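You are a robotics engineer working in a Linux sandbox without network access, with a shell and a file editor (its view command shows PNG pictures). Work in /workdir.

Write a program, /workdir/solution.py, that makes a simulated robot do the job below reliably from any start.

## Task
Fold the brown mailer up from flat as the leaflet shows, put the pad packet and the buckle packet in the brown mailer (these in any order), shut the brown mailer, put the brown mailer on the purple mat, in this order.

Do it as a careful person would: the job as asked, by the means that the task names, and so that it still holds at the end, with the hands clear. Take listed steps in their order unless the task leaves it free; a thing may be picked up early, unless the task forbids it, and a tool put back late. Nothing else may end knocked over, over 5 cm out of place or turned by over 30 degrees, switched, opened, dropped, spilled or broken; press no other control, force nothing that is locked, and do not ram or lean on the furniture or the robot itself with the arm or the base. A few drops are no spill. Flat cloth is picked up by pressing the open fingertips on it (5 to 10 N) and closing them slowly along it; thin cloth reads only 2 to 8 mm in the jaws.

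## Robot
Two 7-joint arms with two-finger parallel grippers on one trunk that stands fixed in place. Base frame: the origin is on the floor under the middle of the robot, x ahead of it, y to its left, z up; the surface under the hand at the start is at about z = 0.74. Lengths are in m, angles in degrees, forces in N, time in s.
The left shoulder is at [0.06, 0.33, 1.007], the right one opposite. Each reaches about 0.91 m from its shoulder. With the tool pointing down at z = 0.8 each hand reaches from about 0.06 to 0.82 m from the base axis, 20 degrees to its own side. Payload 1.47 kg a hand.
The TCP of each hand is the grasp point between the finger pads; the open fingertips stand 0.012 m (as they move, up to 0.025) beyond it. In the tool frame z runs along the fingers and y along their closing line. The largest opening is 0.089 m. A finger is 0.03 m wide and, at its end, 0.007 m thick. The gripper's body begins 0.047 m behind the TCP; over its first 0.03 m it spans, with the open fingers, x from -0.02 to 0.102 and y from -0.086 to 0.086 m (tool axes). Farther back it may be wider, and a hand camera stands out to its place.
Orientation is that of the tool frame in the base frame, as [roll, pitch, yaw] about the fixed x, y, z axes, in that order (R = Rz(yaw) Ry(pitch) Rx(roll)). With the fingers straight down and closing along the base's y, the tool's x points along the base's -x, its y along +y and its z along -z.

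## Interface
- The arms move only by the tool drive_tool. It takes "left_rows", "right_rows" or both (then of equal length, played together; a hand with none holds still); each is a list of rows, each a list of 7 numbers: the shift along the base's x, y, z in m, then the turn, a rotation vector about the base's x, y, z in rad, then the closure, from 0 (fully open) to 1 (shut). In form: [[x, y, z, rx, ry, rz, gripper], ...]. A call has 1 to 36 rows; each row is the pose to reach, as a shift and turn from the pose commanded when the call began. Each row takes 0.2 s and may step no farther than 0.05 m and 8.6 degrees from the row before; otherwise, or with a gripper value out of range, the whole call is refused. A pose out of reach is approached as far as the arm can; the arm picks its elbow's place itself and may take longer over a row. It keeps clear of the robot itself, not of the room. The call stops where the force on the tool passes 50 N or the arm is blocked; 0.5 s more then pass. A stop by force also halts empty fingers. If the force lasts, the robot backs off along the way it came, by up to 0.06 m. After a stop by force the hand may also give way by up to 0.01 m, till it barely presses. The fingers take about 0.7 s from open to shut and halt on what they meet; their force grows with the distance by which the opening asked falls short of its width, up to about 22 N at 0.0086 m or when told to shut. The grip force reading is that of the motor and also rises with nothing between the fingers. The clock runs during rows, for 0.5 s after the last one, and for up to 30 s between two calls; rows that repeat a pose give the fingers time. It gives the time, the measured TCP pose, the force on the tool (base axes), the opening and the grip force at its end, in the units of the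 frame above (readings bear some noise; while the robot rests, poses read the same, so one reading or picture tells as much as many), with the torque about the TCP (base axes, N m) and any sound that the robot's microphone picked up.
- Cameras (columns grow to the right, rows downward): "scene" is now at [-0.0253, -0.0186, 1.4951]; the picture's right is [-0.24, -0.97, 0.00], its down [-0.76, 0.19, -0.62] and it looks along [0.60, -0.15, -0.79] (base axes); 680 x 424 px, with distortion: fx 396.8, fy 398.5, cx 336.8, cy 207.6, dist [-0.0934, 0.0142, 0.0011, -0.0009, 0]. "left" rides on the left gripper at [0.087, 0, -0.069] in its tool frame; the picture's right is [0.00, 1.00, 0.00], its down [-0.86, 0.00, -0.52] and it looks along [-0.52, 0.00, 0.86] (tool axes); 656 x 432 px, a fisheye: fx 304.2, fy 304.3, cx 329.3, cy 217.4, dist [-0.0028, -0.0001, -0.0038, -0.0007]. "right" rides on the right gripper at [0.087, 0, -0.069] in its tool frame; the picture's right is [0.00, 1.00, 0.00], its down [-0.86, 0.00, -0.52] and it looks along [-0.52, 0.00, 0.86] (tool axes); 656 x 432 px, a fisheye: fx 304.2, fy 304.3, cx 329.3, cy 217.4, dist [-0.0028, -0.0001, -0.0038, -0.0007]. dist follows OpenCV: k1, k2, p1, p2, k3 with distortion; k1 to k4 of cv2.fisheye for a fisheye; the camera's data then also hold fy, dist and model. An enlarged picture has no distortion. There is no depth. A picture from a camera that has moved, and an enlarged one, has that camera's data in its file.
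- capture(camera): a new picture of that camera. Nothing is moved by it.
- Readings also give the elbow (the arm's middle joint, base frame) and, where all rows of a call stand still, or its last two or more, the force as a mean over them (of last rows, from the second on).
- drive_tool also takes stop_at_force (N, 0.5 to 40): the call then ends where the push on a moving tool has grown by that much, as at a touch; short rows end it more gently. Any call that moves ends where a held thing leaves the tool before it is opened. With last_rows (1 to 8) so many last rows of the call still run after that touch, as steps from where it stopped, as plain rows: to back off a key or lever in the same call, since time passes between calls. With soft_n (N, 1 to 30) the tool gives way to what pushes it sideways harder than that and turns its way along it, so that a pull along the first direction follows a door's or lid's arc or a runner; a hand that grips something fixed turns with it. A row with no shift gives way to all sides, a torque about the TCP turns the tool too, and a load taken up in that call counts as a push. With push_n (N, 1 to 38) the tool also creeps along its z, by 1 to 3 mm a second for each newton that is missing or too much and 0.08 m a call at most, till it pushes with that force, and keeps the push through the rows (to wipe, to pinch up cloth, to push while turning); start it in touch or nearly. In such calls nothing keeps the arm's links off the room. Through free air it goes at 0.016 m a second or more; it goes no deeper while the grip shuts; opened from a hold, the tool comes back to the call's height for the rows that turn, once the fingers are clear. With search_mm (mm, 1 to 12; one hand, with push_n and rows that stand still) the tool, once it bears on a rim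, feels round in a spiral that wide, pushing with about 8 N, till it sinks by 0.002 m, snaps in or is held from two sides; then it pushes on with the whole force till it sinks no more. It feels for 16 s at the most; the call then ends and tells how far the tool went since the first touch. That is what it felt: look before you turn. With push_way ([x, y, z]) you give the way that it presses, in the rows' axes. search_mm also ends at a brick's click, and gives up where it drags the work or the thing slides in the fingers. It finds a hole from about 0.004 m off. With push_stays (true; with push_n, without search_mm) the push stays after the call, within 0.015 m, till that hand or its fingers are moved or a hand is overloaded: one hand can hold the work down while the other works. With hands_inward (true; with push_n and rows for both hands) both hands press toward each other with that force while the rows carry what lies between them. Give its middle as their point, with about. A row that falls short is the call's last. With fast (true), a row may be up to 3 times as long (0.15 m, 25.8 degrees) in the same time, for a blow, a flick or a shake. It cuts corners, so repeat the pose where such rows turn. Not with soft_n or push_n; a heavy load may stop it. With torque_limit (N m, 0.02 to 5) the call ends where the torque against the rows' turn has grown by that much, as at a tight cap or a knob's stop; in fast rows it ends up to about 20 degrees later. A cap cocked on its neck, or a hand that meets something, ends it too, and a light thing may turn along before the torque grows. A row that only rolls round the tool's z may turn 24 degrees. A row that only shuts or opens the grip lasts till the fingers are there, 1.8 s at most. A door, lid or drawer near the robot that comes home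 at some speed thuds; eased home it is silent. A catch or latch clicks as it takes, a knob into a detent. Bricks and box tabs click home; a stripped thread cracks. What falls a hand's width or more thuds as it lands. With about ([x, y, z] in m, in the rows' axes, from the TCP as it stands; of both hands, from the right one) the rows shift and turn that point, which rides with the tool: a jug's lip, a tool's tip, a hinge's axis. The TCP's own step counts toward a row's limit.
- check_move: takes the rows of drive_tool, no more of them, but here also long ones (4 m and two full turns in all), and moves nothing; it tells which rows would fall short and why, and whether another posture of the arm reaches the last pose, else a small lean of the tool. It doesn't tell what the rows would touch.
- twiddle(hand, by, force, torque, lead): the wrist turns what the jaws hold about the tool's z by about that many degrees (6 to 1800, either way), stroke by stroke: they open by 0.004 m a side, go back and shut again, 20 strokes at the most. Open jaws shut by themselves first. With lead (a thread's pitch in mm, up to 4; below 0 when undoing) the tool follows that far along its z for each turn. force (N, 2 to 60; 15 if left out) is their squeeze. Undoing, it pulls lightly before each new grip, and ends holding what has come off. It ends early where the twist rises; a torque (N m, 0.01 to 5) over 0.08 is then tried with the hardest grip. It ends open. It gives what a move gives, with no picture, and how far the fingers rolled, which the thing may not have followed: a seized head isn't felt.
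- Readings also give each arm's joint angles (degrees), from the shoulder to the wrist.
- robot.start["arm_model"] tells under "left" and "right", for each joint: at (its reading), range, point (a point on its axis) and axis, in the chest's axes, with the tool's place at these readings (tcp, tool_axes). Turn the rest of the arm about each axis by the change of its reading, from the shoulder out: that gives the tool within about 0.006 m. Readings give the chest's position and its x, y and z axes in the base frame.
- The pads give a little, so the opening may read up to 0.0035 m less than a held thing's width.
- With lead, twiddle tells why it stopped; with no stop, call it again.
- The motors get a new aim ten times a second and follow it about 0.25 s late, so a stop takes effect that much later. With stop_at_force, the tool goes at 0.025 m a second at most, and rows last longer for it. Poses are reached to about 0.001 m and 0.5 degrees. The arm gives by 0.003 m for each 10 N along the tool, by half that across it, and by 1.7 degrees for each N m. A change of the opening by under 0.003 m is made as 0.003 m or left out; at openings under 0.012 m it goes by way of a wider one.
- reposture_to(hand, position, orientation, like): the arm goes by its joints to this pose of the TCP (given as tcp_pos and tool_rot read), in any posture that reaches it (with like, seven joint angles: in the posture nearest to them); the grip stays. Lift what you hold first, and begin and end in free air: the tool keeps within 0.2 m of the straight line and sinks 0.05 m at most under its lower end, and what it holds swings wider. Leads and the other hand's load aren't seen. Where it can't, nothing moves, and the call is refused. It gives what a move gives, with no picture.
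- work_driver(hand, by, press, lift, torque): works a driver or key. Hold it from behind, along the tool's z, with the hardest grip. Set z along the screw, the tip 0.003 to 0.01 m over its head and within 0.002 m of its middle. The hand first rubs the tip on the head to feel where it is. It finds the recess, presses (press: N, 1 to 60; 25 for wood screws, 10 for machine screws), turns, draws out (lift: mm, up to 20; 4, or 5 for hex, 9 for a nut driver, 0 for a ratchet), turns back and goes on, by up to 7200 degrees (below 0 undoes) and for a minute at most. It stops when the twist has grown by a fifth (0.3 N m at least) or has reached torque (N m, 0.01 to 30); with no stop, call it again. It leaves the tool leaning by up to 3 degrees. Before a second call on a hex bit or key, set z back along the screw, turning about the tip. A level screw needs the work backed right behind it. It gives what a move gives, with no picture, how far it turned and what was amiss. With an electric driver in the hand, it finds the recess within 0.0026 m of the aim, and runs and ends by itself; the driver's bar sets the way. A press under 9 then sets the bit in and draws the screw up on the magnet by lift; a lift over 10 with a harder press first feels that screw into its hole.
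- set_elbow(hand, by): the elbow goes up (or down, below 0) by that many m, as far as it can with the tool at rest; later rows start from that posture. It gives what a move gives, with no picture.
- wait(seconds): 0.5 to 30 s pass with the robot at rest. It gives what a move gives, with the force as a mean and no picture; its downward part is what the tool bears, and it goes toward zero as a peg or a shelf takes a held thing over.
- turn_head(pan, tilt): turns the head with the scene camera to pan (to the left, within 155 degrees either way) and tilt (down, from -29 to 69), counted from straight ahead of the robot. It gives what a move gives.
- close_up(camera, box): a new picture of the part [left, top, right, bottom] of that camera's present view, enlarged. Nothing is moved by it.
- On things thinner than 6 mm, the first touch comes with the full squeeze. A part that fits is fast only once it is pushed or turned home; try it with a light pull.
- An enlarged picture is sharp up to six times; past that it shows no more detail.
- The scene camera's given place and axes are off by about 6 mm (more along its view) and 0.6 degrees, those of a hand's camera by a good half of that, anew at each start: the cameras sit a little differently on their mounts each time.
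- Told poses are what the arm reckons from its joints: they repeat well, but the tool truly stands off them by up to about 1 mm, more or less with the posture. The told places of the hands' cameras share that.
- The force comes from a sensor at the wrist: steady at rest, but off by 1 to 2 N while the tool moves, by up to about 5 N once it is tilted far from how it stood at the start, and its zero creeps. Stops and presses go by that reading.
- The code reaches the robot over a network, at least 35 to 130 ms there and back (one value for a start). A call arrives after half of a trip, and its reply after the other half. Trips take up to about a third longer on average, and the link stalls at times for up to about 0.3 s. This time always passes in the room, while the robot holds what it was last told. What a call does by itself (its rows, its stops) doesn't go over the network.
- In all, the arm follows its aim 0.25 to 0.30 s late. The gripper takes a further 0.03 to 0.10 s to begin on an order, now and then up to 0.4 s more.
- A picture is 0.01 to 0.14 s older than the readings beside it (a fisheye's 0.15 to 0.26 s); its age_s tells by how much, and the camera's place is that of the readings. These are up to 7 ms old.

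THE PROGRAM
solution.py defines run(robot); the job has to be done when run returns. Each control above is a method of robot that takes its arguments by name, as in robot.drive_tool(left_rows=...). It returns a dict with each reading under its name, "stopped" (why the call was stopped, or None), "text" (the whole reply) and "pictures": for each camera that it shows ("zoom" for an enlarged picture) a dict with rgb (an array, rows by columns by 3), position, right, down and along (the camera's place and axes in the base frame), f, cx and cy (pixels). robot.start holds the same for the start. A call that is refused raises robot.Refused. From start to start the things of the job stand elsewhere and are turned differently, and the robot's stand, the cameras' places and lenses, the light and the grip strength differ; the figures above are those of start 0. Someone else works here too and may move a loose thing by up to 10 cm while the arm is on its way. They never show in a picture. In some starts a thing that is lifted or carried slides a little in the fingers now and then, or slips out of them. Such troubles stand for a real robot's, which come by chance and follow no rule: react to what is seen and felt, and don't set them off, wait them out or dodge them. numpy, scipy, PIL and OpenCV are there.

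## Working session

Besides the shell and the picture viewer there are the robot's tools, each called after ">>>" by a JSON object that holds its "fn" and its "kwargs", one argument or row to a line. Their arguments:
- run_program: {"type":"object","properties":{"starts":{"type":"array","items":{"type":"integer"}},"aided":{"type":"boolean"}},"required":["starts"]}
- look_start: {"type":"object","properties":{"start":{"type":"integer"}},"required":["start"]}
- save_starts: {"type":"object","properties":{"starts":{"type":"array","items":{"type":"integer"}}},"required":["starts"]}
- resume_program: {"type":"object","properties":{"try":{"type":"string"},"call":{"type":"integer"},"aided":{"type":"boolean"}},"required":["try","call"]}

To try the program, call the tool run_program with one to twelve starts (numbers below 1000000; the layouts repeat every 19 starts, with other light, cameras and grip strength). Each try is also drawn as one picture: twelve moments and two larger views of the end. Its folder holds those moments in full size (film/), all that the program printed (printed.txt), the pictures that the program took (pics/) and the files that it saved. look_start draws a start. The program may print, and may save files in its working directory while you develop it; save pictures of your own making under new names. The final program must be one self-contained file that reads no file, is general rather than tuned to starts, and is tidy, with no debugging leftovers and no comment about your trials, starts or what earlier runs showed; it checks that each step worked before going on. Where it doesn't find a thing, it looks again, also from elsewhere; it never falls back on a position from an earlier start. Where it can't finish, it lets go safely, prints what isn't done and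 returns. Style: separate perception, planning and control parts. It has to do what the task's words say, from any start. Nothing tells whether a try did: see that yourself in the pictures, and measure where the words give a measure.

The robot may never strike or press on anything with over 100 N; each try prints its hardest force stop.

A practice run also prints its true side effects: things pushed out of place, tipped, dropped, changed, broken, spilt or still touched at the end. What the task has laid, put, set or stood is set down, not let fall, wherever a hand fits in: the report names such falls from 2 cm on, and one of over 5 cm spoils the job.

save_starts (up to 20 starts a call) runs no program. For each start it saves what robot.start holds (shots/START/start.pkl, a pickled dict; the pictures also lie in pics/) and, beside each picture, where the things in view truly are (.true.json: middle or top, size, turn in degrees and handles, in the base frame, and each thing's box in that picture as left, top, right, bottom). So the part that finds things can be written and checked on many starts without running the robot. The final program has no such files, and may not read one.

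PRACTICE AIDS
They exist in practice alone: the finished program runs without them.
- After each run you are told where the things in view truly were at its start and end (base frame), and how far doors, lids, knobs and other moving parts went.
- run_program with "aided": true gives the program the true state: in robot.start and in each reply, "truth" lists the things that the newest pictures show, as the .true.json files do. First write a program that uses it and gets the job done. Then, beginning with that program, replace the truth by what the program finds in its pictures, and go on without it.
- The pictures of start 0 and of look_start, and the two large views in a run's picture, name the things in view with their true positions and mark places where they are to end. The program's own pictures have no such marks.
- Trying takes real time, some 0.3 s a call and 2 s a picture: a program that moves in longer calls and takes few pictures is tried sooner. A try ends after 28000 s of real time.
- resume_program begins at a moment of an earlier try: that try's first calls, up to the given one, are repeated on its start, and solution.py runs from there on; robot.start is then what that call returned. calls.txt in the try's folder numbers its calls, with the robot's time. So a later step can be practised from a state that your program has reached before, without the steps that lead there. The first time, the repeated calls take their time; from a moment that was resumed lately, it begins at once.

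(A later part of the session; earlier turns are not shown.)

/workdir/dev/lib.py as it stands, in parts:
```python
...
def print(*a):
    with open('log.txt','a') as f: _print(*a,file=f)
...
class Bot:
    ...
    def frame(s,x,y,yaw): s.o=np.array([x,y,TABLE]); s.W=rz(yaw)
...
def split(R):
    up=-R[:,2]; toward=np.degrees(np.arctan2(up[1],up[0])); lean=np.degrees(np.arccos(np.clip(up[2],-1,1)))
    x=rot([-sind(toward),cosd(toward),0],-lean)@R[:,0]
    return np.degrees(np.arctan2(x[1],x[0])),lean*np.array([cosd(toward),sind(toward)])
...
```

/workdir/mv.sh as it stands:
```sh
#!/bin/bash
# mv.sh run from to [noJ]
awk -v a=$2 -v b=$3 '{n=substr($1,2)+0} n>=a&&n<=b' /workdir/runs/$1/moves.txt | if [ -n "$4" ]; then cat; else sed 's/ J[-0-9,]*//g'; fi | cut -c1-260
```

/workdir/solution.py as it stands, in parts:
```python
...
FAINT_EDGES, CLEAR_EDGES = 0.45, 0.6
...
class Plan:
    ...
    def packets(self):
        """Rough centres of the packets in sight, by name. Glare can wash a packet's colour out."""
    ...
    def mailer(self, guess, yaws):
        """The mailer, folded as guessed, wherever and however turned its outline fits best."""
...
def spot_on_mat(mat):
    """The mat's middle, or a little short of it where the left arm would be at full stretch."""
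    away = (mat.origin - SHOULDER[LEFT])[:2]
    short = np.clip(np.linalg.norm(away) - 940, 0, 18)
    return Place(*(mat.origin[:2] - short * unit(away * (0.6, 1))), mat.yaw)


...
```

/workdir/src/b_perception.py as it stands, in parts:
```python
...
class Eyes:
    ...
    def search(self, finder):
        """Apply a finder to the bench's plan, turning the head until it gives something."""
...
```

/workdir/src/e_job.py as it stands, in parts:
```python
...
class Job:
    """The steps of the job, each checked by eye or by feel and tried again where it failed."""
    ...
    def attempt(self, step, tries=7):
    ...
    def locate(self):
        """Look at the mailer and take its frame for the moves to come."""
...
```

```bash
cd /workdir; sed -n '/#22 t/,/#230/p' runs/075_start129/log.txt | cut -c1-150 | head -60; ./mv.sh 075_start129 46 54 J | cut -c1-260;  ./mv.sh 075_start129 96 140 | cut -c1-160
```

```text
#22 t=38 real=65 lay the blank out
  #23 find 27.1,533.8,-88.9 err -0.9,0.8,-0.3
  #25 packet pad scene 0.79 err 0.8,0.5,1.0
  #28 packet pad left 0.66 err 0.8,0.5,-1.0
  #38 packet buckle scene 0.84 err -0.7,1.5,1.0
  #41 packet buckle left 0.85 err 1.2,2.6,-1.0
  #51 find 27.2,533.5,-88.9 err -0.7,0.9,-0.4
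  #52 ['lay_out'] ['stopped in row 13 (right hand): the force on the tool passed its limit at 50 N (the readings are from after the stop); the command
  #52 HITCH stopped in row 13 (right hand): the force on the tool passed its limit at 50 N (the readings are from after the stop); the commanded pose 
  #59 find 27.0,533.7,-88.9 err -1.0,0.7,-0.3
  #63 find 27.2,533.6,-88.9 err -0.7,1.0,-0.4
  #73 find -4.6,442.5,-2.9 err -1.6,1.1,-0.4
#73 t=156 real=291 measure the blank
  #74 find -4.6,442.5,-2.9 err -1.6,1.1,-0.4
  #88 seen 0.82
  #88 calib True err -0.6,-0.0,-0.4
#88 t=180 real=336 fold the front wall up
  #90 track 0.003 err -0.5,-0.2,-0.5
  #96 track 0.003 err -0.7,-0.1,-0.5
  #105 HITCH the pad lost the flap's edge
  #115 track 0.002 err -0.6,-0.3,-0.3
  #121 track 0.002 err -0.3,-0.2,-0.4
  #130 HITCH the pad lost the flap's edge
  #140 track 0.002 err -0.5,-0.4,-0.1
  #146 track 0.002 err -0.4,-0.1,-0.1
  #160 track 0.002 err -0.3,-0.3,-0.5
  #172 read 88 {'fron': 88, 'LFE': -26, 'RFE': -26}
  #172 track 0.002 err -0.2,-0.5,-0.5
  #172 read 88 {'fron': 88, 'LFE': -26, 'RFE': -26}
#172 t=361 real=673 fold the back wall up
  #173 read 0 {'back': 0, 'LBE': 0, 'RBE': 0}
  #173 track 0.002 err -0.3,-0.5,-0.6
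  #173 read 0 {'back': 0, 'LBE': 0, 'RBE': 0}
  #175 track 0.002 err -0.3,-0.6,-0.6
  #181 track 0.002 err -0.2,0.2,-0.5
  #192 HITCH the pad lost the flap's edge
  #200 read 0 {'back': 2, 'LBE': 0, 'RBE': 0}
  #200 track 0.003 err -0.4,0.5,-0.1
  #200 read 0 {'back': 2, 'LBE': 0, 'RBE': 0}
  #202 track 0.003 err -0.6,0.5,-0.2
  #208 track 0.005 err -0.3,-0.2,-0.1
  #225 read 50 {'back': 38, 'LBE': 0, 'RBE': 0}
  #225 track 0.007 err -0.4,-0.1,-0.3
  #225 read 38 {'back': 38, 'LBE': 0, 'RBE': 0}
  #242 read 86 {'back': 83, 'LBE': -32, 'RBE': -32}
  #242 track 0.016 err -0.1,-0.3,-0.2
  #242 read 84 {'back': 83, 'LBE': -32, 'RBE': -32}
  #242 read 76 {'fron': 76}
#242 t=527 real=984 fold the right ears in
  #243 track 0.008 err -0.2,-0.1,-0.2
  #251 track 0.010 err -0.0,-0.4,-0.3
  #253 track 0.010 err -0.1,-0.3,-0.3
  #259 track 0.008 err -0.3,-0.0,-0.3
  #269 read 84 {'back': 84}
  #269 read 80 {'fron': 80}
  #269 read 92 {'RBE': 90}
  #269 read 92 {'RFE': 92}
#269 t=583 real=1084 roll the right wall over
  #270 read flat {'RW': 0, 'RC': 0, 'RL': 0}
  #271 track 0.009 err -0.1,0.3,-0.4
#46 set_down<park l -288.1,450.2,6.3 g39.7 F0.2,-0.3,-0.2 J-48,28,57,131,-38,52,3 | 
#47 set_down<park l -276.6,465.0,88.3 g47.7 F0.0,-0.3,-0.4 J-55,19,69,126,-26,62,-5 | 
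#48 repose<lay_out l -67.3,697.4,100.5 g47.7 F0.2,-0.5,-0.5 J-2,47,36,77,-30,55,-72 | 
#49 repose<lay_out r 121.9,371.1,98.7 g0.0 F0.2,0.2,-0.2 J-78,23,112,144,-29,49,-54 | 
#50 lay_out l -67.4,696.8,30.7 g0.0 F0.0,-0.7,-0.4 J-1,52,32,80,-33,48,-70 r 122.0,370.9,29.4 g0.0 F0.0,0.2,-0.1 J-50,13,81,148,-23,33,-59 | 
#52 lay_out l -65.9,696.5,1.9 g0.0 F0.2,-0.9,1.4 J0,54,31,79,-34,45,-69 r 121.1,371.5,0.0 g0.0 F0.2,-0.1,0.6 J-34,18,63,147,-34,29,-52 | 
#53 retreat<withdraw l -72.7,683.3,90.7 g24.8 F-0.1,-0.3,0.1 J-3,44,35,83,-30,52,-71 | 
#54 _wait_at<clear_view l -430.3,350.6,249.3 g24.8 F0.1,-0.3,0.1 J-41,-42,12,145,18,71,-146 | 
#97 repose<fold_front r 119.8,-84.1,104.2 g0.0 F0.3,0.1,-0.3 | 
#98 crack<fold_front r 29.2,-84.1,12.1 g60.1 F0.2,0.0,-0.4 | 
#99 crack<fold_front r 27.9,-76.4,4.0 g62.9 F0.4,-11.1,8.0 | 
#100 crack<fold_front r 28.1,-74.8,3.9 g62.0 F-0.4,-7.7,7.2 |  box -2.6,443.4,-1.8
#101 crack<fold_front r 28.1,-73.6,4.2 g62.3 F0.6,-9.6,7.8 | 
#102 crack<fold_front r 28.3,-73.3,9.6 g61.7 F-1.4,-7.6,-1.1 | fron=6
#103 crack<fold_front r 29.1,-71.2,17.0 g62.0 F-1.3,-8.9,-1.5 | fron=13 box -2.0,445.2,-1.1
#104 crack<fold_front r 29.8,-60.2,25.5 g60.1 F0.1,0.3,-0.2 | fron=0
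#105 lift<crack r 30.3,-60.4,100.2 g60.1 F0.3,0.4,-0.1 | 
#106 retreat<withdraw r 29.8,-71.7,189.3 g71.9 F0.1,0.2,-0.3 | 
#107 _wait_at<stand_aside r 256.3,-7.0,259.7 g71.9 F0.8,0.3,-0.5 | 
#108 repose<_wait_at r 255.5,-7.2,259.6 g71.9 F0.2,0.0,-0.1 | 
#109 lift<let_go l 11.3,25.8,61.5 g30.1 F-0.8,-0.7,0.4 | 
#110 lift<let_go l 12.6,25.7,85.1 g30.1 F-0.4,-0.3,0.6 r 255.3,-7.0,260.4 g71.9 F0.0,0.2,-0.2 | 
#111 let_go<withdraw l -168.9,10.5,119.9 g30.1 F-0.2,-1.3,1.3 | 
#112 _wait_at<stand_aside l -251.9,-33.0,260.0 g30.1 F0.0,-0.7,0.7 | 
#113 repose<_wait_at l -253.1,-32.9,260.0 g30.1 F-0.2,-0.2,-0.1 | 
#114 repose<hold_down l -57.8,14.5,133.2 g30.1 F-0.7,-0.5,0.4 | 
#116 hold_down<fold_front l 12.3,23.7,82.4 g30.1 F-0.4,-0.8,0.5 | 
#117 press<hold_down l 12.4,25.0,15.3 g30.4 F-3.2,-1.7,10.8 | 
#118 press<hold_down l 12.3,25.0,15.2 g30.4 F0.6,-0.4,17.6 | 
#119 press<hold_down l 12.5,25.2,15.0 g30.7 F-4.0,-3.3,26.8 | 
#120 press<hold_down l 12.3,24.9,15.1 g30.4 F0.9,-0.1,23.2 | 
#122 repose<fold_front r 119.1,-83.8,103.7 g71.9 F0.4,0.4,-0.3 | 
#123 crack<fold_front r 28.4,-83.8,11.3 g60.1 F0.4,0.4,-0.3 | 
#124 crack<fold_front r 27.3,-76.4,4.1 g62.9 F0.0,-10.8,7.3 | 
#125 crack<fold_front r 27.5,-75.0,3.9 g62.3 F2.2,-9.1,8.8 |  box -1.6,447.2,-0.6
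#126 crack<fold_front r 27.3,-74.4,4.0 g62.3 F-0.2,-8.8,7.6 | 
#127 crack<fold_front r 27.5,-74.0,10.4 g61.7 F-1.1,-6.9,-1.1 | fron=6
#128 crack<fold_front r 28.4,-71.1,16.7 g62.0 F-0.5,-9.2,-1.8 | fron=12 box -1.2,448.8,0.0
#129 crack<fold_front r 28.7,-60.4,26.4 g60.1 F0.3,0.3,-0.2 | fron=0
#130 lift<crack r 29.2,-59.4,99.5 g60.1 F0.6,0.4,-0.5 | 
#131 retreat<withdraw r 29.8,-70.6,188.8 g71.9 F0.7,0.5,-0.4 | 
#132 _wait_at<stand_aside r 255.6,-13.3,259.5 g71.9 F0.2,0.3,-0.3 | 
#133 repose<_wait_at r 255.2,-13.5,259.5 g71.9 F0.1,0.3,-0.1 | 
#134 lift<let_go l 11.5,26.2,61.5 g30.1 F-0.1,-0.6,0.0 | 
#135 lift<let_go l 11.2,26.4,85.4 g30.1 F-0.7,-0.6,0.3 r 255.1,-13.2,259.6 g71.9 F0.4,0.4,0.0 | 
#136 let_go<withdraw l -170.2,11.2,120.2 g30.1 F-0.9,-1.1,0.4 | 
#137 _wait_at<stand_aside l -254.1,-26.6,259.9 g30.1 F0.1,-1.2,0.3 | 
#138 repose<_wait_at l -254.8,-26.3,259.6 g30.1 F-0.6,-0.3,0.1 | 
#139 repose<hold_down l -57.3,13.7,133.3 g30.1 F-0.7,-1.0,0.9 | 
```

```bash
cd /workdir && grep -n "^class Peel" -A75 src/c_planning.py | cut -d- -f2- ; sed -n 275,286p src/c_planning.py; cat > dev/cr.py <<'EOF'
import sys,re,glob
for d in sorted(glob.glob('/workdir/runs/%s_*'%sys.argv[1])):
    L=[l for l in open(d+'/moves.txt') if re.match(r'#\d+ crack<%s'%sys.argv[2],l)]; groups=[]; last=-9
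    for l in L:
        n=int(l.split()[0][1:])
        if n>last+1: groups.append([])
        last=n; m=re.search(r' [lr] ([-\d.]+),([-\d.]+),([-\d.]+) g([\d.]+) F([-\d.]+),([-\d.]+),([-\d.]+)',l); v=[float(x) for x in m.groups()]
        a=re.search(r'(?:fron|back|RW|LW)=(-?\d+)',l)
        groups[-1].append('%.0f/%.0f:%.0f%s%s'%(v[1],v[2],-v[5],'a'+a.group(1) if a else '','*' if 'box' in l else ''))
    if len(groups)>1 or len(sys.argv)>3:
        for g in groups: print(d[-12:].strip('/'),' '.join(g[1:]))
EOF
python3 dev/cr.py "07[345]" fold_front; echo; python3 dev/cr.py "075" fold_front all
```

```text
116:class Peel:
    """Lifting a flap off the table by the friction of one pad on the flap's free edge.

    Each of the `bites`, a small lift with a given force on the edge, leaves the edge a little
    higher on the pad. A lift to `crack` with the force `push` then breaks the fresh crease, while
    the pad moves in by `give` to follow a flap that bends.
    """

    GAP, LEAN = 60, 7

    def __init__(self, hinge, outward, length, camera, bites, crack, push, give):
        self.flap = Flap(np.array([*hinge, HALF_CARD]), outward, Z)
        self.length, self.camera = length, camera
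        self.bites, self.crack, self.push, self.give = bites, crack, push, give

    def axes(self, angle):
        x = turn(np.cross(self.flap.flat, Z), angle) @ heading(self.camera)
        z = -self.flap.along(90 - self.LEAN)
        z = unit(z - x * (x @ z))
        return np.stack([x, np.cross(z, x), z], 1)

    def at(self, inset, angle):
        """The pad `inset` inside the flap's edge, with the flap at an angle."""
        point = self.flap.point(self.length - inset, angle)
        return pad_at(point, self.axes(angle), self.GAP, -self.flap.flat)

    def on_table(self, inset):
        return self.at(inset, 0).moved(z=-1.5)

    def under(self, angle, overlap, inset):
        """The flap's edge resting `overlap` up the pad."""
        pose = self.at(0, angle)
        return pose.moved(*(overlap * pose.axes[:, 2] - inset * self.flap.flat))

    def hover(self, height=100):
        return self.at(-5, 0).moved(z=height)

    def meet(self, inset):
        return [self.hover(2)] + [self.on_table(v) for v in (-5, -5, 0, inset, inset)]

    def bite(self, inset, angle):
        shares = (0.15, 0.3, 0.45, 0.6, 0.8, 1, 1, 1, 1, 1, 1, 0.7, 0.5, 0.3)
        more = self.give * (angle - 12) / 17
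        return ([self.on_table(inset)] * 2 + [self.at(inset + more * s, angle * s) for s in shares]
                + [self.at(inset / 2, angle * 0.15), self.at(-4, angle * 0.1), self.at(-5, 1)]
                + [self.on_table(v) for v in (-5, -4, 0, inset, inset)])

    def lift(self, inset, quarter):
        return [self.at(inset + self.give * share / 4, self.crack * (quarter + share) / 4)
                for share in (0.25, 0.5, 0.75, 1)]

    def lower(self, inset):
        insets = *(inset * np.array([1, 1, 0.9, 0.8, 0.6, 0.3, 0])), -5
        angles = self.crack * np.array([1, 1, 0.8, 0.6, 0.45, 0.3, 0.25, 0.2])
        return [self.at(v, a) for v, a in zip(insets, angles)]

    def engage(self, inset):
        return [self.under(3.5, 6, -7)] * 3 + [self.under(4, 6, v) for v in (-2, inset, inset)]

    def raise_to(self, end, inset):
        return [self.under(a, 6 + max(0, a - 32) / 5, inset * cosd(a))
                for a in (4, *np.linspace(4, end, 22))]


# --- Moving the blank ---------------------------------------------------------------------------

NOTCH, NOTCH_ANGLE = np.array([132, 53, 0]), 24
SMALL_TURN = 15


def work_place(mat, free_depth, table_front):
    """Where the blank is folded: squarely before the robot, clear of mat and leaflet.

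    On a far table its front wall overhangs well, so that no pad catches on the table's edge.
    """
    y = min(USUAL_PLACE.y, free_depth - 282)
FRONT_PEEL = Peel((29, -51.5), -Y, 57, camera=0,
                  bites=[(12, 11), (21, 10.5)], crack=40, push=10, give=0)
BACK_PEEL = Peel((101, 51.5), Y, 143, camera=-19.5,
                 bites=[(20, 6.5), (24, 5.5), (29, 5.5), (29, 5)], crack=44, push=4.2, give=3)
SIDE_PEEL = {side: Peel((88.2 * side, -27), side * X, 119.3, camera=-90, bites=[(14, 5)],
                        crack=44, push=4, give=4) for side in HAND}
ROLL_SHAPES = {"flat": (0, 0, 0), "cracked": (10, 7, 1), "sagging": (45, 8, 3),
               "bent": (47, 52, 8), "sprung": (51, 44, 63), "rolled": (90, 85, 95)}


def wall_shapes(name):
    """The folds that go with each angle of the front or back wall, below 0 for a tipped floor.
073_start103 -76/4:14 -76/4:-0*
073_start103 -76/4:13 -75/4:8* -75/11:6a7 -72/18:8a14 -69/24:9a20* -57/34:-1a7
073_start103 -77/4:12 -75/4:9* -74/10:7a15 -72/18:8a22 -68/24:9a30 -63/31:10a38 -84/12:-1a16
074_start103 -76/4:12 -74/4:8* -74/12:6a7 -71/18:9a14 -68/25:10a22 -57/33:-0a6*
074_start103 -76/4:14 -76/4:8 -74/12:5a15 -71/18:8a22* -68/25:8a30 -63/32:10a38 -83/12:-0a16
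074_start110 -76/4:11 -75/4:10* -75/10:8a6 -66/20:-0a-0*
074_start110 -76/4:12 -74/4:9* -74/10:8a6 -72/17:9a14 -69/24:10a21* -65/32:12a30 -84/13:0a12
074_start93 -77/4:11 -75/4:9* -74/10:8a7 -72/17:9a13 -62/26:0a4*
074_start93 -77/4:12 -75/4:9* -74/10:6a12 -72/18:8a19 -68/24:10a26 -64/31:12a34* -83/12:-0a14
075_start129 -76/4:11 -75/4:8* -74/4:10 -73/10:8a6 -71/17:9a13* -60/26:-0a0
075_start129 -76/4:11 -75/4:9* -74/4:9 -74/10:7a6 -71/17:9a12* -60/26:-0a0
075_start129 -76/4:11 -75/4:9* -74/4:9a2 -74/10:8a8 -72/16:8a15 -68/24:10a22* -64/31:11a32 -83/13:-0a13

075_start112 -78/3:14 -76/3:9* -75/3:10 -75/10:8a7 -73/17:10a14 -70/25:11a22* -66/32:12a30 -84/13:0a12
075_start114 -76/2:10 -75/1:9* -74/1:9a2 -74/10:8a11 -71/17:10a18 -68/24:10a26* -64/32:12a35 -84/13:0a14
075_start115 -75/1:9* -74/1:8 -72/1:8a2* -72/10:7a11 -70/16:9a17 -67/22:10a24 -63/29:12a32 -83/12:-0a13*
075_start116 -76/2:10 -75/1:9 -74/2:8a3* -73/10:8a11 -71/17:8a19 -67/25:10a28 -63/32:11a35 -83/13:-0a15
075_start117 -76/2:10 -74/1:9* -73/1:8a3 -72/10:8a12 -70/17:8a20 -67/24:11a27 -63/31:12a35 -84/12:1a15*
075_start118 -76/2:10 -74/1:8* -73/1:8a2 -72/9:8a10* -70/16:9a17 -67/23:10a25 -63/30:12a33 -84/13:-0a13
075_start119 -76/4:10 -75/4:9 -74/4:9* -74/10:7a6 -72/17:8a14 -68/23:10a20* -64/31:11a29 -83/13:-0a11
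075_start120 -77/2:10 -75/1:9 -74/1:7a4* -73/10:6a13 -71/17:9a20 -67/24:9a28 -63/31:11a36 -84/13:-0a15
075_start121 -75/2:8 -73/1:8* -71/1:8a2* -70/9:7a10 -68/16:9a17 -65/22:10a24 -61/28:12a30* -84/12:0a12
075_start122 -76/4:12 -74/4:9* -73/4:9a3 -73/10:8a10 -71/18:9a17* -67/25:10a24 -63/32:12a33 -83/12:0a13
075_start123 -76/4:12 -75/4:8* -73/4:8a2 -72/11:8a8* -71/17:9a13 -68/24:10a21 -63/31:12a28* -84/12:0a10
075_start129 -76/4:11 -75/4:8* -74/4:10 -73/10:8a6 -71/17:9a13* -60/26:-0a0
075_start129 -76/4:11 -75/4:9* -74/4:9 -74/10:7a6 -71/17:9a12* -60/26:-0a0
075_start129 -76/4:11 -75/4:9* -74/4:9a2 -74/10:8a8 -72/16:8a15 -68/24:10a22* -64/31:11a32 -83/13:-0a13
```

```bash
cd /workdir && ./mk "truth=False,tries=7,stop='fold the right wing',hook=lambda job,spy: setattr(job.arms,'aims',Arms(spy).aims)" 075_start121 "pad packet"
```

```text
resume at call 275
```

>>> {"fn": "resume_program", "kwargs": {
  "try": "075_start121",
  "call": 308,
  "aided": true
}}

```text
start 121: the program ran to its end; ended at 808 s after 84 calls; force stops 0; side effects: spares box left side is still touched; spares box left inner is still touched; picture: runs/076_start121/film.png
truly, at the start (base frame, m): brown mailer middle [0.567, -0.083, 0.741], turned -63.0 degrees; pad packet middle [0.835, 0.209, 0.748], turned -152.0 degrees; brown mailer inside top [0.571, -0.081, 0.743], turned -63.0 degrees; buckle packet middle [0.601, 0.33, 0.748], turned -140.0 degrees; purple mat top [0.62, -0.45, 0.742], turned -90.0 degrees; lamp box middle [0.51, 0.671, 0.761], turned -3.0 degrees; brown mailer right front ear middle [0.546, -0.214, 0.741], turned to -0.0 degrees (shut 90.0, open 0.0); pad box middle [0.51, 0.759, 0.756], turned -2.0 degrees; brown mailer right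 wall top middle [0.635, -0.215, 0.741], turned to -0.0 degrees (shut 90.0, open 0.0); brown mailer right outer wall middle [0.62, -0.187, 0.741], turned to -0.0 degrees (shut 90.0, open 0.0); brown mailer right inner wall middle [0.649, -0.243, 0.741], turned to -0.0 degrees (shut 90.0, open 0.0); brown mailer front wall middle [0.496, -0.119, 0.741], turned to 0.0 degrees (shut 90.0, open 0.0); header sign middle [0.69, 0.695, 0.785], turned 0.0 degrees; brown mailer right back ear middle [0.686, -0.143, 0.741], turned to 0.0 degrees (shut 90.0, open 0.0); brown mailer left front ear middle [0.448, -0.023, 0.741], turned to -0.0 degrees (shut 90.0, open 0.0); brown mailer back wall middle [0.638, -0.046, 0.741], turned to -0.0 degrees (shut 90.0, open 0.0)
truly, at the end (base frame, m): brown mailer middle [0.462, -0.002, 0.741], turned -90.0 degrees; pad packet middle [0.466, 0.025, 0.751], turned -180.0 degrees; brown mailer inside top [0.466, -0.002, 0.743], turned -90.0 degrees; buckle packet middle [0.464, -0.043, 0.751], turned -179.0 degrees; purple mat top [0.62, -0.45, 0.742], turned -90.0 degrees; brown mailer left wall top middle [0.462, 0.083, 0.798], turned to 94.4 degrees (shut 90.0, open 0.0); brown mailer left inner wall middle [0.462, 0.08, 0.77], turned to 86.1 degrees (shut 90.0, open 0.0); brown mailer left outer wall middle [0.462, 0.087, 0.77], turned to 89.9 degrees (shut 90.0, open 0.0); brown mailer left back ear middle [0.491, 0.084, 0.769], turned to 89.5 degrees (shut 90.0, open 0.0); brown mailer front wall middle [0.411, -0.002, 0.77], turned to 90.5 degrees (shut 90.0, open 0.0); brown mailer left lid wing middle [0.514, 0.096, 0.849], turned to 1.1 degrees (shut 90.0, open 0.0); brown mailer back wall middle [0.514, -0.002, 0.77], turned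 to 89.6 degrees (shut 90.0, open 0.0); brown mailer lid middle [0.514, -0.002, 0.848], turned to 0.5 degrees (shut 90.0, open 0.0); brown mailer tuck flap middle [0.49, -0.002, 0.906], turned to 72.3 degrees (shut 90.0, open 0.0); brown mailer right inner wall middle [0.462, -0.083, 0.771], turned to 88.1 degrees (shut 90.0, open 0.0); brown mailer right wall top middle [0.462, -0.087, 0.798], turned to 91.1 degrees (shut 90.0, open 0.0)
truly, parts that move: brown mailer right front ear turns from 90 (shut) to 0 (open) degrees: -0 at the start, -67.7 to 161.6 on the way, 89.5 at the end; brown mailer right wall top turns from 90 (shut) to 0 (open) degrees: -0 at the start, -0 to 94.2 on the way, 91.1 at the end; brown mailer right outer wall turns from 90 (shut) to 0 (open) degrees: -0 at the start, -0 to 90.5 on the way, 89.5 at the end; brown mailer right inner wall turns from 90 (shut) to 0 (open) degrees: -0 at the start, -0 to 110 on the way, 88.1 at the end; brown mailer front wall turns from 90 (shut) to 0 (open) degrees: 0 at the start, -0.1 to 157.7 on the way, 90.5 at the end; brown mailer right back ear turns from 90 (shut) to 0 (open) degrees: 0 at the start, -72.1 to 154.6 on the way, 89.4 at the end; brown mailer left front ear turns from 90 (shut) to 0 (open) degrees: -0 at the start, -67.7 to 163.9 on the way, 89.5 at the end; brown mailer back wall turns from 90 (shut) to 0 (open) degrees: -0 at the start, -0 to 161 on the way, 89.6 at the end
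```

```bash
cd /workdir; cat runs/076_start121/log.txt | cut -c1-150; ./mv.sh 076_start121 1 40 | cut -c1-150
```

```text
#1 t=0 real=1 put the pad packet in
  #2 track 0.029 err 0.6,-1.0,0.0
  #5 track 0.030 err 0.5,-0.9,-0.0
  #18 packet pad scene 0.78 err 0.7,-0.5,1.0
  #21 packet pad left 0.76 err 0.7,1.5,0.0
  #27 HITCH the pad packet has to be taken in another way
  #33 track 0.028 err 0.6,-1.6,0.5
  #34 ['hold_wall', 'centre_tray'] ["right hand out of reach, approached as far as the arm can: row 7 (row 7: the arm would meet the robot's body; sho
  #34 HITCH a pose is out of reach
  #40 track 0.028 err 0.1,-1.2,-0.0
  #51 track 0.028 err 0.4,-1.3,0.2
  #54 packet pad scene 0.80 err 1.0,-0.5,0.0
  #57 packet pad left 0.85 err 0.0,1.5,0.0
  #61 track 0.028 err 0.5,-1.4,0.2
  #69 track 0.028 err 0.3,-1.4,0.2
#69 t=770 real=155 fold the tuck flap
  #71 track 0.028 err 0.6,-1.3,0.2
  #76 track 0.026 err -0.5,-1.2,0.4
  #84 read 72 {'tuck': 72}
#84 t=807 real=237 END
#4 repose<hold_wall r 165.1,-45.7,115.4 g0.0 F-0.4,0.0,-0.3 | fron=91 back=91 LC=95 RW=90 RC=94 RL=85 RFE=90 RBE=89 box 1.7,472.3,0.6 pad -151.0,458.0
#6 hold_wall<make_room r 85.1,-36.3,72.5 g29.9 F0.0,0.0,-0.5 | 
#7 probe<hold_wall r 85.0,-17.9,25.8 g29.9 F0.0,-0.4,-0.7 | LL=84 LFE=90
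#8 hold_wall<make_room r 85.1,-17.9,25.8 g9.7 F0.0,-0.2,-0.5 | 
#9 settle<hold_wall r 84.3,-17.2,25.7 g9.7 F0.0,0.9,2.1 |  box -0.8,461.5,0.0 buc 40.0,463.0,-89.0 z11 t0
#10 settle<hold_wall r 84.3,-17.2,25.7 g9.7 F1.4,-1.2,9.4 | 
#11 make_room<pack r 84.4,-17.3,25.7 g9.7 F-0.8,0.4,2.1 | 
#12 make_room<pack r 84.0,-17.4,25.7 g9.7 F-0.6,-0.9,3.2 |  box 49.7,460.6,0.5 buc 90.0,463.0,-89.0 z11 t0
#13 let_go<make_room r 84.5,-48.7,104.8 g29.7 F0.2,-0.4,-0.5 | 
#14 let_go<make_room r 170.4,-64.8,120.2 g29.7 F-0.1,-0.6,-0.5 | 
#15 _wait_at<stand_aside r 255.1,-20.0,260.3 g29.7 F0.1,-0.1,-0.6 | 
#16 repose<_wait_at r 255.2,-19.7,259.7 g29.7 F-0.2,-0.5,-0.3 | 
#19 repose<pick l -150.3,456.7,94.7 g48.3 F0.5,0.2,0.2 | LW=90 LBE=90
#20 pick<pack l -150.5,457.5,39.5 g73.6 F0.3,0.2,0.4 | 
#22 pick<pack l -150.1,458.8,26.4 g73.6 F0.5,0.1,0.3 | 
#23 probe<pick l -149.9,459.2,3.8 g73.6 F0.5,0.3,0.5 | 
#24 pick<pack l -150.6,459.2,29.4 g47.1 F0.7,0.0,0.0 | 
#25 park<pack l -283.1,456.8,29.3 g47.1 F0.6,0.3,0.3 |  pad -283.0,455.0,90.0 z35 t180
#26 set_down<park l -282.7,457.5,5.1 g47.1 F0.6,0.2,0.3 | 
#27 set_down<park l -282.8,442.7,88.4 g55.2 F0.2,0.6,0.0 | 
#28 retreat<withdraw l -283.4,426.2,177.2 g67.2 F0.7,0.5,0.4 | 
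#29 _wait_at<clear_view l -430.3,349.6,249.3 g67.2 F0.7,0.4,0.3 | 
#30 repose<_wait_at l -429.9,349.6,250.4 g67.2 F0.4,0.2,0.2 | 
#31 repose<_wait_at r 430.7,349.8,250.2 g29.7 F-0.2,-0.6,-0.1 | 
#32 repose<hold_wall r 165.3,-45.7,115.2 g29.7 F0.1,-0.3,-0.4 | 
#34 hold_wall<centre_tray r 100.2,-308.7,106.8 g29.7 F-0.1,-0.4,-0.3 | 
#35 repose<_wait_at l -255.8,-18.3,260.0 g67.2 F0.2,0.3,-0.1 | 
#36 retreat<withdraw r 99.7,-342.6,190.1 g41.6 F-0.2,-0.3,-0.5 | 
#37 _wait_at<stand_aside r 254.8,-22.1,259.6 g41.6 F-0.2,-0.6,-0.4 | 
#38 repose<_wait_at r 255.6,-22.0,260.6 g41.6 F-0.2,-0.7,-0.2 | 
#39 repose<hold_wall r 164.8,-46.1,115.1 g41.6 F-0.1,-0.4,-0.4 | 
```

```bash
cd /workdir && ./ed <<'EOF'
sub('J','''        for tries_left in reversed(range(tries)):
            try:
''','''        for tries_left in reversed(range(tries)):
            self.arms.frame = self.eyes.mailer.place
            try:
''')
sub('J','''        goal = spot_on_mat(self.mat)
''','''        self.locate()
        goal = spot_on_mat(self.mat)
''')
EOF
grep -n "arms.frame\b.*=\|\.frame = " src/e_job.py; ./mk final; python3 -m pyflakes solution.py 2>&1 | head; awk 'length>100' solution.py | head; head -30 solution.py
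```

```text
43:            self.arms.frame = self.eyes.mailer.place
73:            self.arms.frame = self.find("mailer", self.eyes.find_mailer)
75:        self.arms.frame = self.eyes.mailer.place
79:        self.arms.frame, self.eyes.mailer = place, Mailer(place, self.eyes.mailer.folds)
166:        arms.frame, views = place, []
190:            arms.frame, paths = BENCH, drag_stroke(start, self.pivot, self.work_place)
224:        self.arms.frame = eyes.mailer.place
231:        arms.frame = self.eyes.mailer.place
403:        arms.frame = BENCH
566:        arms.frame = BENCH
python3.13: No module named pyflakes
"""Fold a roll-end mailer, pack two packets in it, shut it and put it on the purple mat.

The file has five parts: geometry, perception, planning, control and the job.
Lengths are in mm, angles in degrees, forces in N. The bench frame has x to the robot's right,
y ahead and z up from the table. The mailer's frame has its origin under the middle of its
floor and y toward its lid. A side is -1 for left and +1 for right.
"""
import re
from collections import namedtuple
from contextlib import suppress

import cv2
import numpy as np
from scipy import ndimage
from scipy.optimize import least_squares
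from scipy.spatial.distance import cdist
from scipy.spatial.transform import Rotation

# ================================================================================================
# Geometry
# ================================================================================================

X, Y, Z = np.eye(3)
LEFT, RIGHT = -1, 1
HAND = {LEFT: "left", RIGHT: "right"}
BENCH_AXES = np.array([[0.0, 1, 0], [-1, 0, 0], [0, 0, 1]])
BENCH_ORIGIN = np.array([0, 0, 0.74])


def cosd(angle):
```

>>> {"fn": "run_program", "kwargs": {
  "starts": [130,131,132,133,134,135,136,137,138,139,140,141]
}}

```text
start 130: the program ran to its end; ended at 800 s after 401 calls; force stops 0; side effects: none; picture: runs/077_start130/film.png
truly, at the start (base frame, m): brown mailer middle [0.539, 0.054, 0.741], turned -46.0 degrees; pad packet middle [0.469, 0.433, 0.748], turned -47.0 degrees; brown mailer inside top [0.542, 0.057, 0.743], turned -46.0 degrees; buckle packet middle [0.477, 0.309, 0.748], turned -40.0 degrees; purple mat top [0.57, -0.3, 0.742], turned -90.0 degrees; brown mailer left lid wing middle [0.586, 0.234, 0.741], turned to 0.0 degrees (shut 90.0, open 0.0); brown mailer left back ear middle [0.521, 0.186, 0.741], turned to 0.0 degrees (shut 90.0, open 0.0); brown mailer lid middle [0.653, 0.164, 0.741], turned to -0.0 degrees (shut 90.0, open 0.0); brown mailer tuck flap middle [0.707, 0.216, 0.741], turned to -0.0 degrees (shut 90.0, open 0.0); brown mailer left inner wall middle [0.414, 0.184, 0.741], turned to -0.0 degrees (shut 90.0, open 0.0); brown mailer left wall top middle [0.436, 0.161, 0.741], turned to -0.0 degrees (shut 90.0, open 0.0); brown mailer left outer wall middle [0.458, 0.138, 0.741], turned to -0.0 degrees (shut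 90.0, open 0.0); brown mailer right front ear middle [0.557, -0.078, 0.741], turned to -0.0 degrees (shut 90.0, open 0.0); brown mailer front wall middle [0.481, -0.001, 0.741], turned to 0.0 degrees (shut 90.0, open 0.0); brown mailer back wall middle [0.597, 0.11, 0.741], turned to -0.0 degrees (shut 90.0, open 0.0); brown mailer right outer wall middle [0.62, -0.03, 0.741], turned to -0.0 degrees (shut 90.0, open 0.0)
truly, at the end (base frame, m): brown mailer middle [0.571, -0.299, 0.743], turned -90.0 degrees; pad packet middle [0.573, -0.273, 0.753], turned 180.0 degrees; brown mailer right wall top middle [0.571, -0.384, 0.8], turned to 92.6 degrees (shut 90.0, open 0.0); brown mailer right front ear middle [0.542, -0.384, 0.771], turned to 89.5 degrees (shut 90.0, open 0.0); brown mailer front wall middle [0.519, -0.299, 0.772], turned to 89.3 degrees (shut 90.0, open 0.0); brown mailer tuck flap middle [0.522, -0.299, 0.771], turned to 88.3 degrees (shut 90.0, open 0.0); brown mailer right lid wing middle [0.572, -0.376, 0.778], turned to 88.9 degrees (shut 90.0, open 0.0); brown mailer right outer wall middle [0.571, -0.388, 0.772], turned to 89.5 degrees (shut 90.0, open 0.0); brown mailer right inner wall middle [0.571, -0.38, 0.773], turned to 86.7 degrees (shut 90.0, open 0.0); brown mailer lid middle [0.571, -0.299, 0.798], turned to 91.2 degrees (shut 90.0, open 0.0); brown mailer left wall top middle [0.57, -0.214, 0.8], turned to 92.5 degrees (shut 90.0, open 0.0); brown mailer left front ear middle [0.541, -0.214, 0.771], turned to 89.7 degrees (shut 90.0, open 0.0); brown mailer left lid wing middle [0.571, -0.222, 0.778], turned to 88.9 degrees (shut 90.0, open 0.0); brown mailer back wall middle [0.622, -0.299, 0.772], turned to 91.1 degrees (shut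 90.0, open 0.0); brown mailer left inner wall middle [0.57, -0.218, 0.773], turned to 86.8 degrees (shut 90.0, open 0.0); brown mailer left outer wall middle [0.57, -0.21, 0.772], turned to 89.5 degrees (shut 90.0, open 0.0)
truly, parts that move: brown mailer left lid wing turns from 90 (shut) to 0 (open) degrees: 0 at the start, 0 to 150.7 on the way, 88.9 at the end; brown mailer left back ear turns from 90 (shut) to 0 (open) degrees: 0 at the start, -71.5 to 157.7 on the way, 89.5 at the end; brown mailer lid turns from 90 (shut) to 0 (open) degrees: -0 at the start, -14.2 to 91.3 on the way, 91.2 at the end; brown mailer tuck flap turns from 90 (shut) to 0 (open) degrees: -0 at the start, -0.6 to 125 on the way, 88.3 at the end; brown mailer left inner wall turns from 90 (shut) to 0 (open) degrees: -0 at the start, -0 to 109 on the way, 86.8 at the end; brown mailer left wall top turns from 90 (shut) to 0 (open) degrees: -0 at the start, -0.7 to 94.4 on the way, 92.5 at the end; brown mailer left outer wall turns from 90 (shut) to 0 (open) degrees: -0 at the start, -1.1 to 90.4 on the way, 89.5 at the end; brown mailer right front ear turns from 90 (shut) to 0 (open) degrees: -0 at the start, -61.9 to 160.8 on the way, 89.5 at the end

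start 131: the program ran to its end; ended at 939 s after 449 calls; force stops 0; side effects: none; picture: runs/077_start131/film.png
truly, at the start (base frame, m): brown mailer middle [0.422, 0.023, 0.741], turned -113.0 degrees; pad packet middle [0.326, 0.306, 0.748], turned 27.0 degrees; brown mailer inside top [0.426, 0.022, 0.743], turned -113.0 degrees; buckle packet middle [0.641, 0.149, 0.748], turned -164.0 degrees; purple mat top [0.47, -0.4, 0.742], turned -90.0 degrees; brown mailer right lid wing middle [0.53, -0.129, 0.741], turned to 0.0 degrees (shut 90.0, open 0.0); brown mailer right back ear middle [0.453, -0.106, 0.741], turned to 0.0 degrees (shut 90.0, open 0.0); brown mailer right wall top middle [0.364, -0.114, 0.741], turned to -0.0 degrees (shut 90.0, open 0.0); brown mailer right inner wall middle [0.352, -0.143, 0.741], turned to -0.0 degrees (shut 90.0, open 0.0); brown mailer lid middle [0.568, -0.038, 0.741], turned to -0.0 degrees (shut 90.0, open 0.0); brown mailer right outer wall middle [0.377, -0.085, 0.741], turned to -0.0 degrees (shut 90.0, open 0.0); brown mailer left front ear middle [0.391, 0.153, 0.741], turned to -0.0 degrees (shut 90.0, open 0.0); brown mailer tuck flap middle [0.637, -0.067, 0.741], turned to -0.0 degrees (shut 90.0, open 0.0); brown mailer back wall middle [0.496, -0.008, 0.741], turned to -0.0 degrees (shut 90.0, open 0.0); brown mailer left wall top middle [0.48, 0.16, 0.741], turned to -0.0 degrees (shut 90.0, open 0.0); brown mailer left inner wall middle [0.492, 0.189, 0.741], turned to -0.0 degrees (shut 90.0, open 0.0)
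truly, at the end (base frame, m): brown mailer middle [0.471, -0.399, 0.743], turned -89.0 degrees; pad packet middle [0.475, -0.373, 0.753], turned -179.0 degrees; brown mailer lid middle [0.471, -0.399, 0.798], turned to 91.2 degrees (shut 90.0, open 0.0); brown mailer right wall top middle [0.472, -0.485, 0.8], turned to 92.3 degrees (shut 90.0, open 0.0); brown mailer front wall middle [0.419, -0.4, 0.772], turned to 89.3 degrees (shut 90.0, open 0.0); brown mailer tuck flap middle [0.422, -0.4, 0.771], turned to 88.3 degrees (shut 90.0, open 0.0); brown mailer right front ear middle [0.442, -0.485, 0.771], turned to 89.6 degrees (shut 90.0, open 0.0); brown mailer right lid wing middle [0.472, -0.477, 0.778], turned to 88.9 degrees (shut 90.0, open 0.0); brown mailer left wall top middle [0.47, -0.314, 0.8], turned to 92.5 degrees (shut 90.0, open 0.0); brown mailer right inner wall middle [0.472, -0.481, 0.773], turned to 87.0 degrees (shut 90.0, open 0.0); brown mailer right outer wall middle [0.472, -0.488, 0.772], turned to 89.5 degrees (shut 90.0, open 0.0); brown mailer left front ear middle [0.44, -0.315, 0.771], turned to 89.7 degrees (shut 90.0, open 0.0); brown mailer left lid wing middle [0.471, -0.322, 0.778], turned to 88.9 degrees (shut 90.0, open 0.0); brown mailer left inner wall middle [0.47, -0.318, 0.773], turned to 86.8 degrees (shut 90.0, open 0.0); brown mailer left outer wall middle [0.47, -0.311, 0.772], turned to 89.5 degrees (shut 90.0, open 0.0); brown mailer back wall middle [0.522, -0.399, 0.772], turned to 91.1 degrees (shut 90.0, open 0.0)
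truly, parts that move: brown mailer right lid wing turns from 90 (shut) to 0 (open) degrees: 0 at the start, -8.7 to 151.8 on the way, 88.9 at the end; brown mailer right back ear turns from 90 (shut) to 0 (open) degrees: 0 at the start, -71.7 to 155 on the way, 89.4 at the end; brown mailer right wall top turns from 90 (shut) to 0 (open) degrees: -0 at the start, -0 to 94.3 on the way, 92.3 at the end; brown mailer right inner wall turns from 90 (shut) to 0 (open) degrees: -0 at the start, -0 to 110 on the way, 87 at the end; brown mailer lid turns from 90 (shut) to 0 (open) degrees: -0 at the start, -14.4 to 91.3 on the way, 91.2 at the end; brown mailer right outer wall turns from 90 (shut) to 0 (open) degrees: -0 at the start, -0 to 90.4 on the way, 89.5 at the end; brown mailer left front ear turns from 90 (shut) to 0 (open) degrees: -0 at the start, -62.6 to 163.2 on the way, 89.7 at the end; brown mailer tuck flap turns from 90 (shut) to 0 (open) degrees: -0 at the start, -0.4 to 124.9 on the way, 88.3 at the end

start 132: the program ran to its end; ended at 883 s after 428 calls; force stops 0; side effects: none; picture: runs/077_start132/film.png
truly, at the start (base frame, m): brown mailer middle [0.606, -0.087, 0.741], turned 136.0 degrees; pad packet middle [0.736, 0.1, 0.748], turned 164.0 degrees; brown mailer inside top [0.603, -0.09, 0.743], turned 136.0 degrees; buckle packet middle [0.585, 0.179, 0.748], turned -152.0 degrees; purple mat top [0.57, -0.45, 0.742], turned -90.0 degrees; brown mailer right inner wall middle [0.476, 0.037, 0.741], turned to -0.0 degrees (shut 90.0, open 0.0); brown mailer right wall top middle [0.498, 0.016, 0.741], turned to -0.0 degrees (shut 90.0, open 0.0); brown mailer right outer wall middle [0.521, -0.006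, 0.741], turned to -0.0 degrees (shut 90.0, open 0.0); brown mailer right front ear middle [0.582, 0.044, 0.741], turned to -0.0 degrees (shut 90.0, open 0.0); brown mailer tuck flap middle [0.445, -0.255, 0.741], turned to -0.0 degrees (shut 90.0, open 0.0); brown mailer right back ear middle [0.474, -0.069, 0.741], turned to 0.0 degrees (shut 90.0, open 0.0); brown mailer lid middle [0.496, -0.201, 0.741], turned to -0.0 degrees (shut 90.0, open 0.0); brown mailer right lid wing middle [0.425, -0.134, 0.741], turned to 0.0 degrees (shut 90.0, open 0.0); brown mailer left lid wing middle [0.567, -0.269, 0.741], turned to 0.0 degrees (shut 90.0, open 0.0); brown mailer back wall middle [0.55, -0.145, 0.741], turned to -0.0 degrees (shut 90.0, open 0.0); brown mailer front wall middle [0.661, -0.029, 0.741], turned to 0.0 degrees (shut 90.0, open 0.0)
truly, at the end (base frame, m): brown mailer middle [0.57, -0.45, 0.743], turned -89.0 degrees; pad packet middle [0.575, -0.425, 0.753], turned 1.0 degrees; brown mailer front wall middle [0.519, -0.451, 0.772], turned to 89.3 degrees (shut 90.0, open 0.0); brown mailer tuck flap middle [0.522, -0.451, 0.771], turned to 88.3 degrees (shut 90.0, open 0.0); brown mailer lid middle [0.571, -0.45, 0.798], turned to 91.2 degrees (shut 90.0, open 0.0); brown mailer left wall top middle [0.569, -0.365, 0.8], turned to 92.4 degrees (shut 90.0, open 0.0); brown mailer left front ear middle [0.54, -0.366, 0.771], turned to 89.5 degrees (shut 90.0, open 0.0); brown mailer right wall top middle [0.572, -0.536, 0.8], turned to 92.4 degrees (shut 90.0, open 0.0); brown mailer right front ear middle [0.542, -0.536, 0.771], turned to 89.6 degrees (shut 90.0, open 0.0); brown mailer left lid wing middle [0.57, -0.373, 0.778], turned to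 88.9 degrees (shut 90.0, open 0.0); brown mailer left inner wall middle [0.569, -0.369, 0.773], turned to 86.9 degrees (shut 90.0, open 0.0); brown mailer left outer wall middle [0.569, -0.362, 0.772], turned to 89.5 degrees (shut 90.0, open 0.0); brown mailer right lid wing middle [0.573, -0.528, 0.778], turned to 88.9 degrees (shut 90.0, open 0.0); brown mailer right inner wall middle [0.572, -0.532, 0.773], turned to 86.8 degrees (shut 90.0, open 0.0); brown mailer right outer wall middle [0.572, -0.539, 0.772], turned to 89.5 degrees (shut 90.0, open 0.0); brown mailer left back ear middle [0.597, -0.365, 0.77], turned to 89.4 degrees (shut 90.0, open 0.0)
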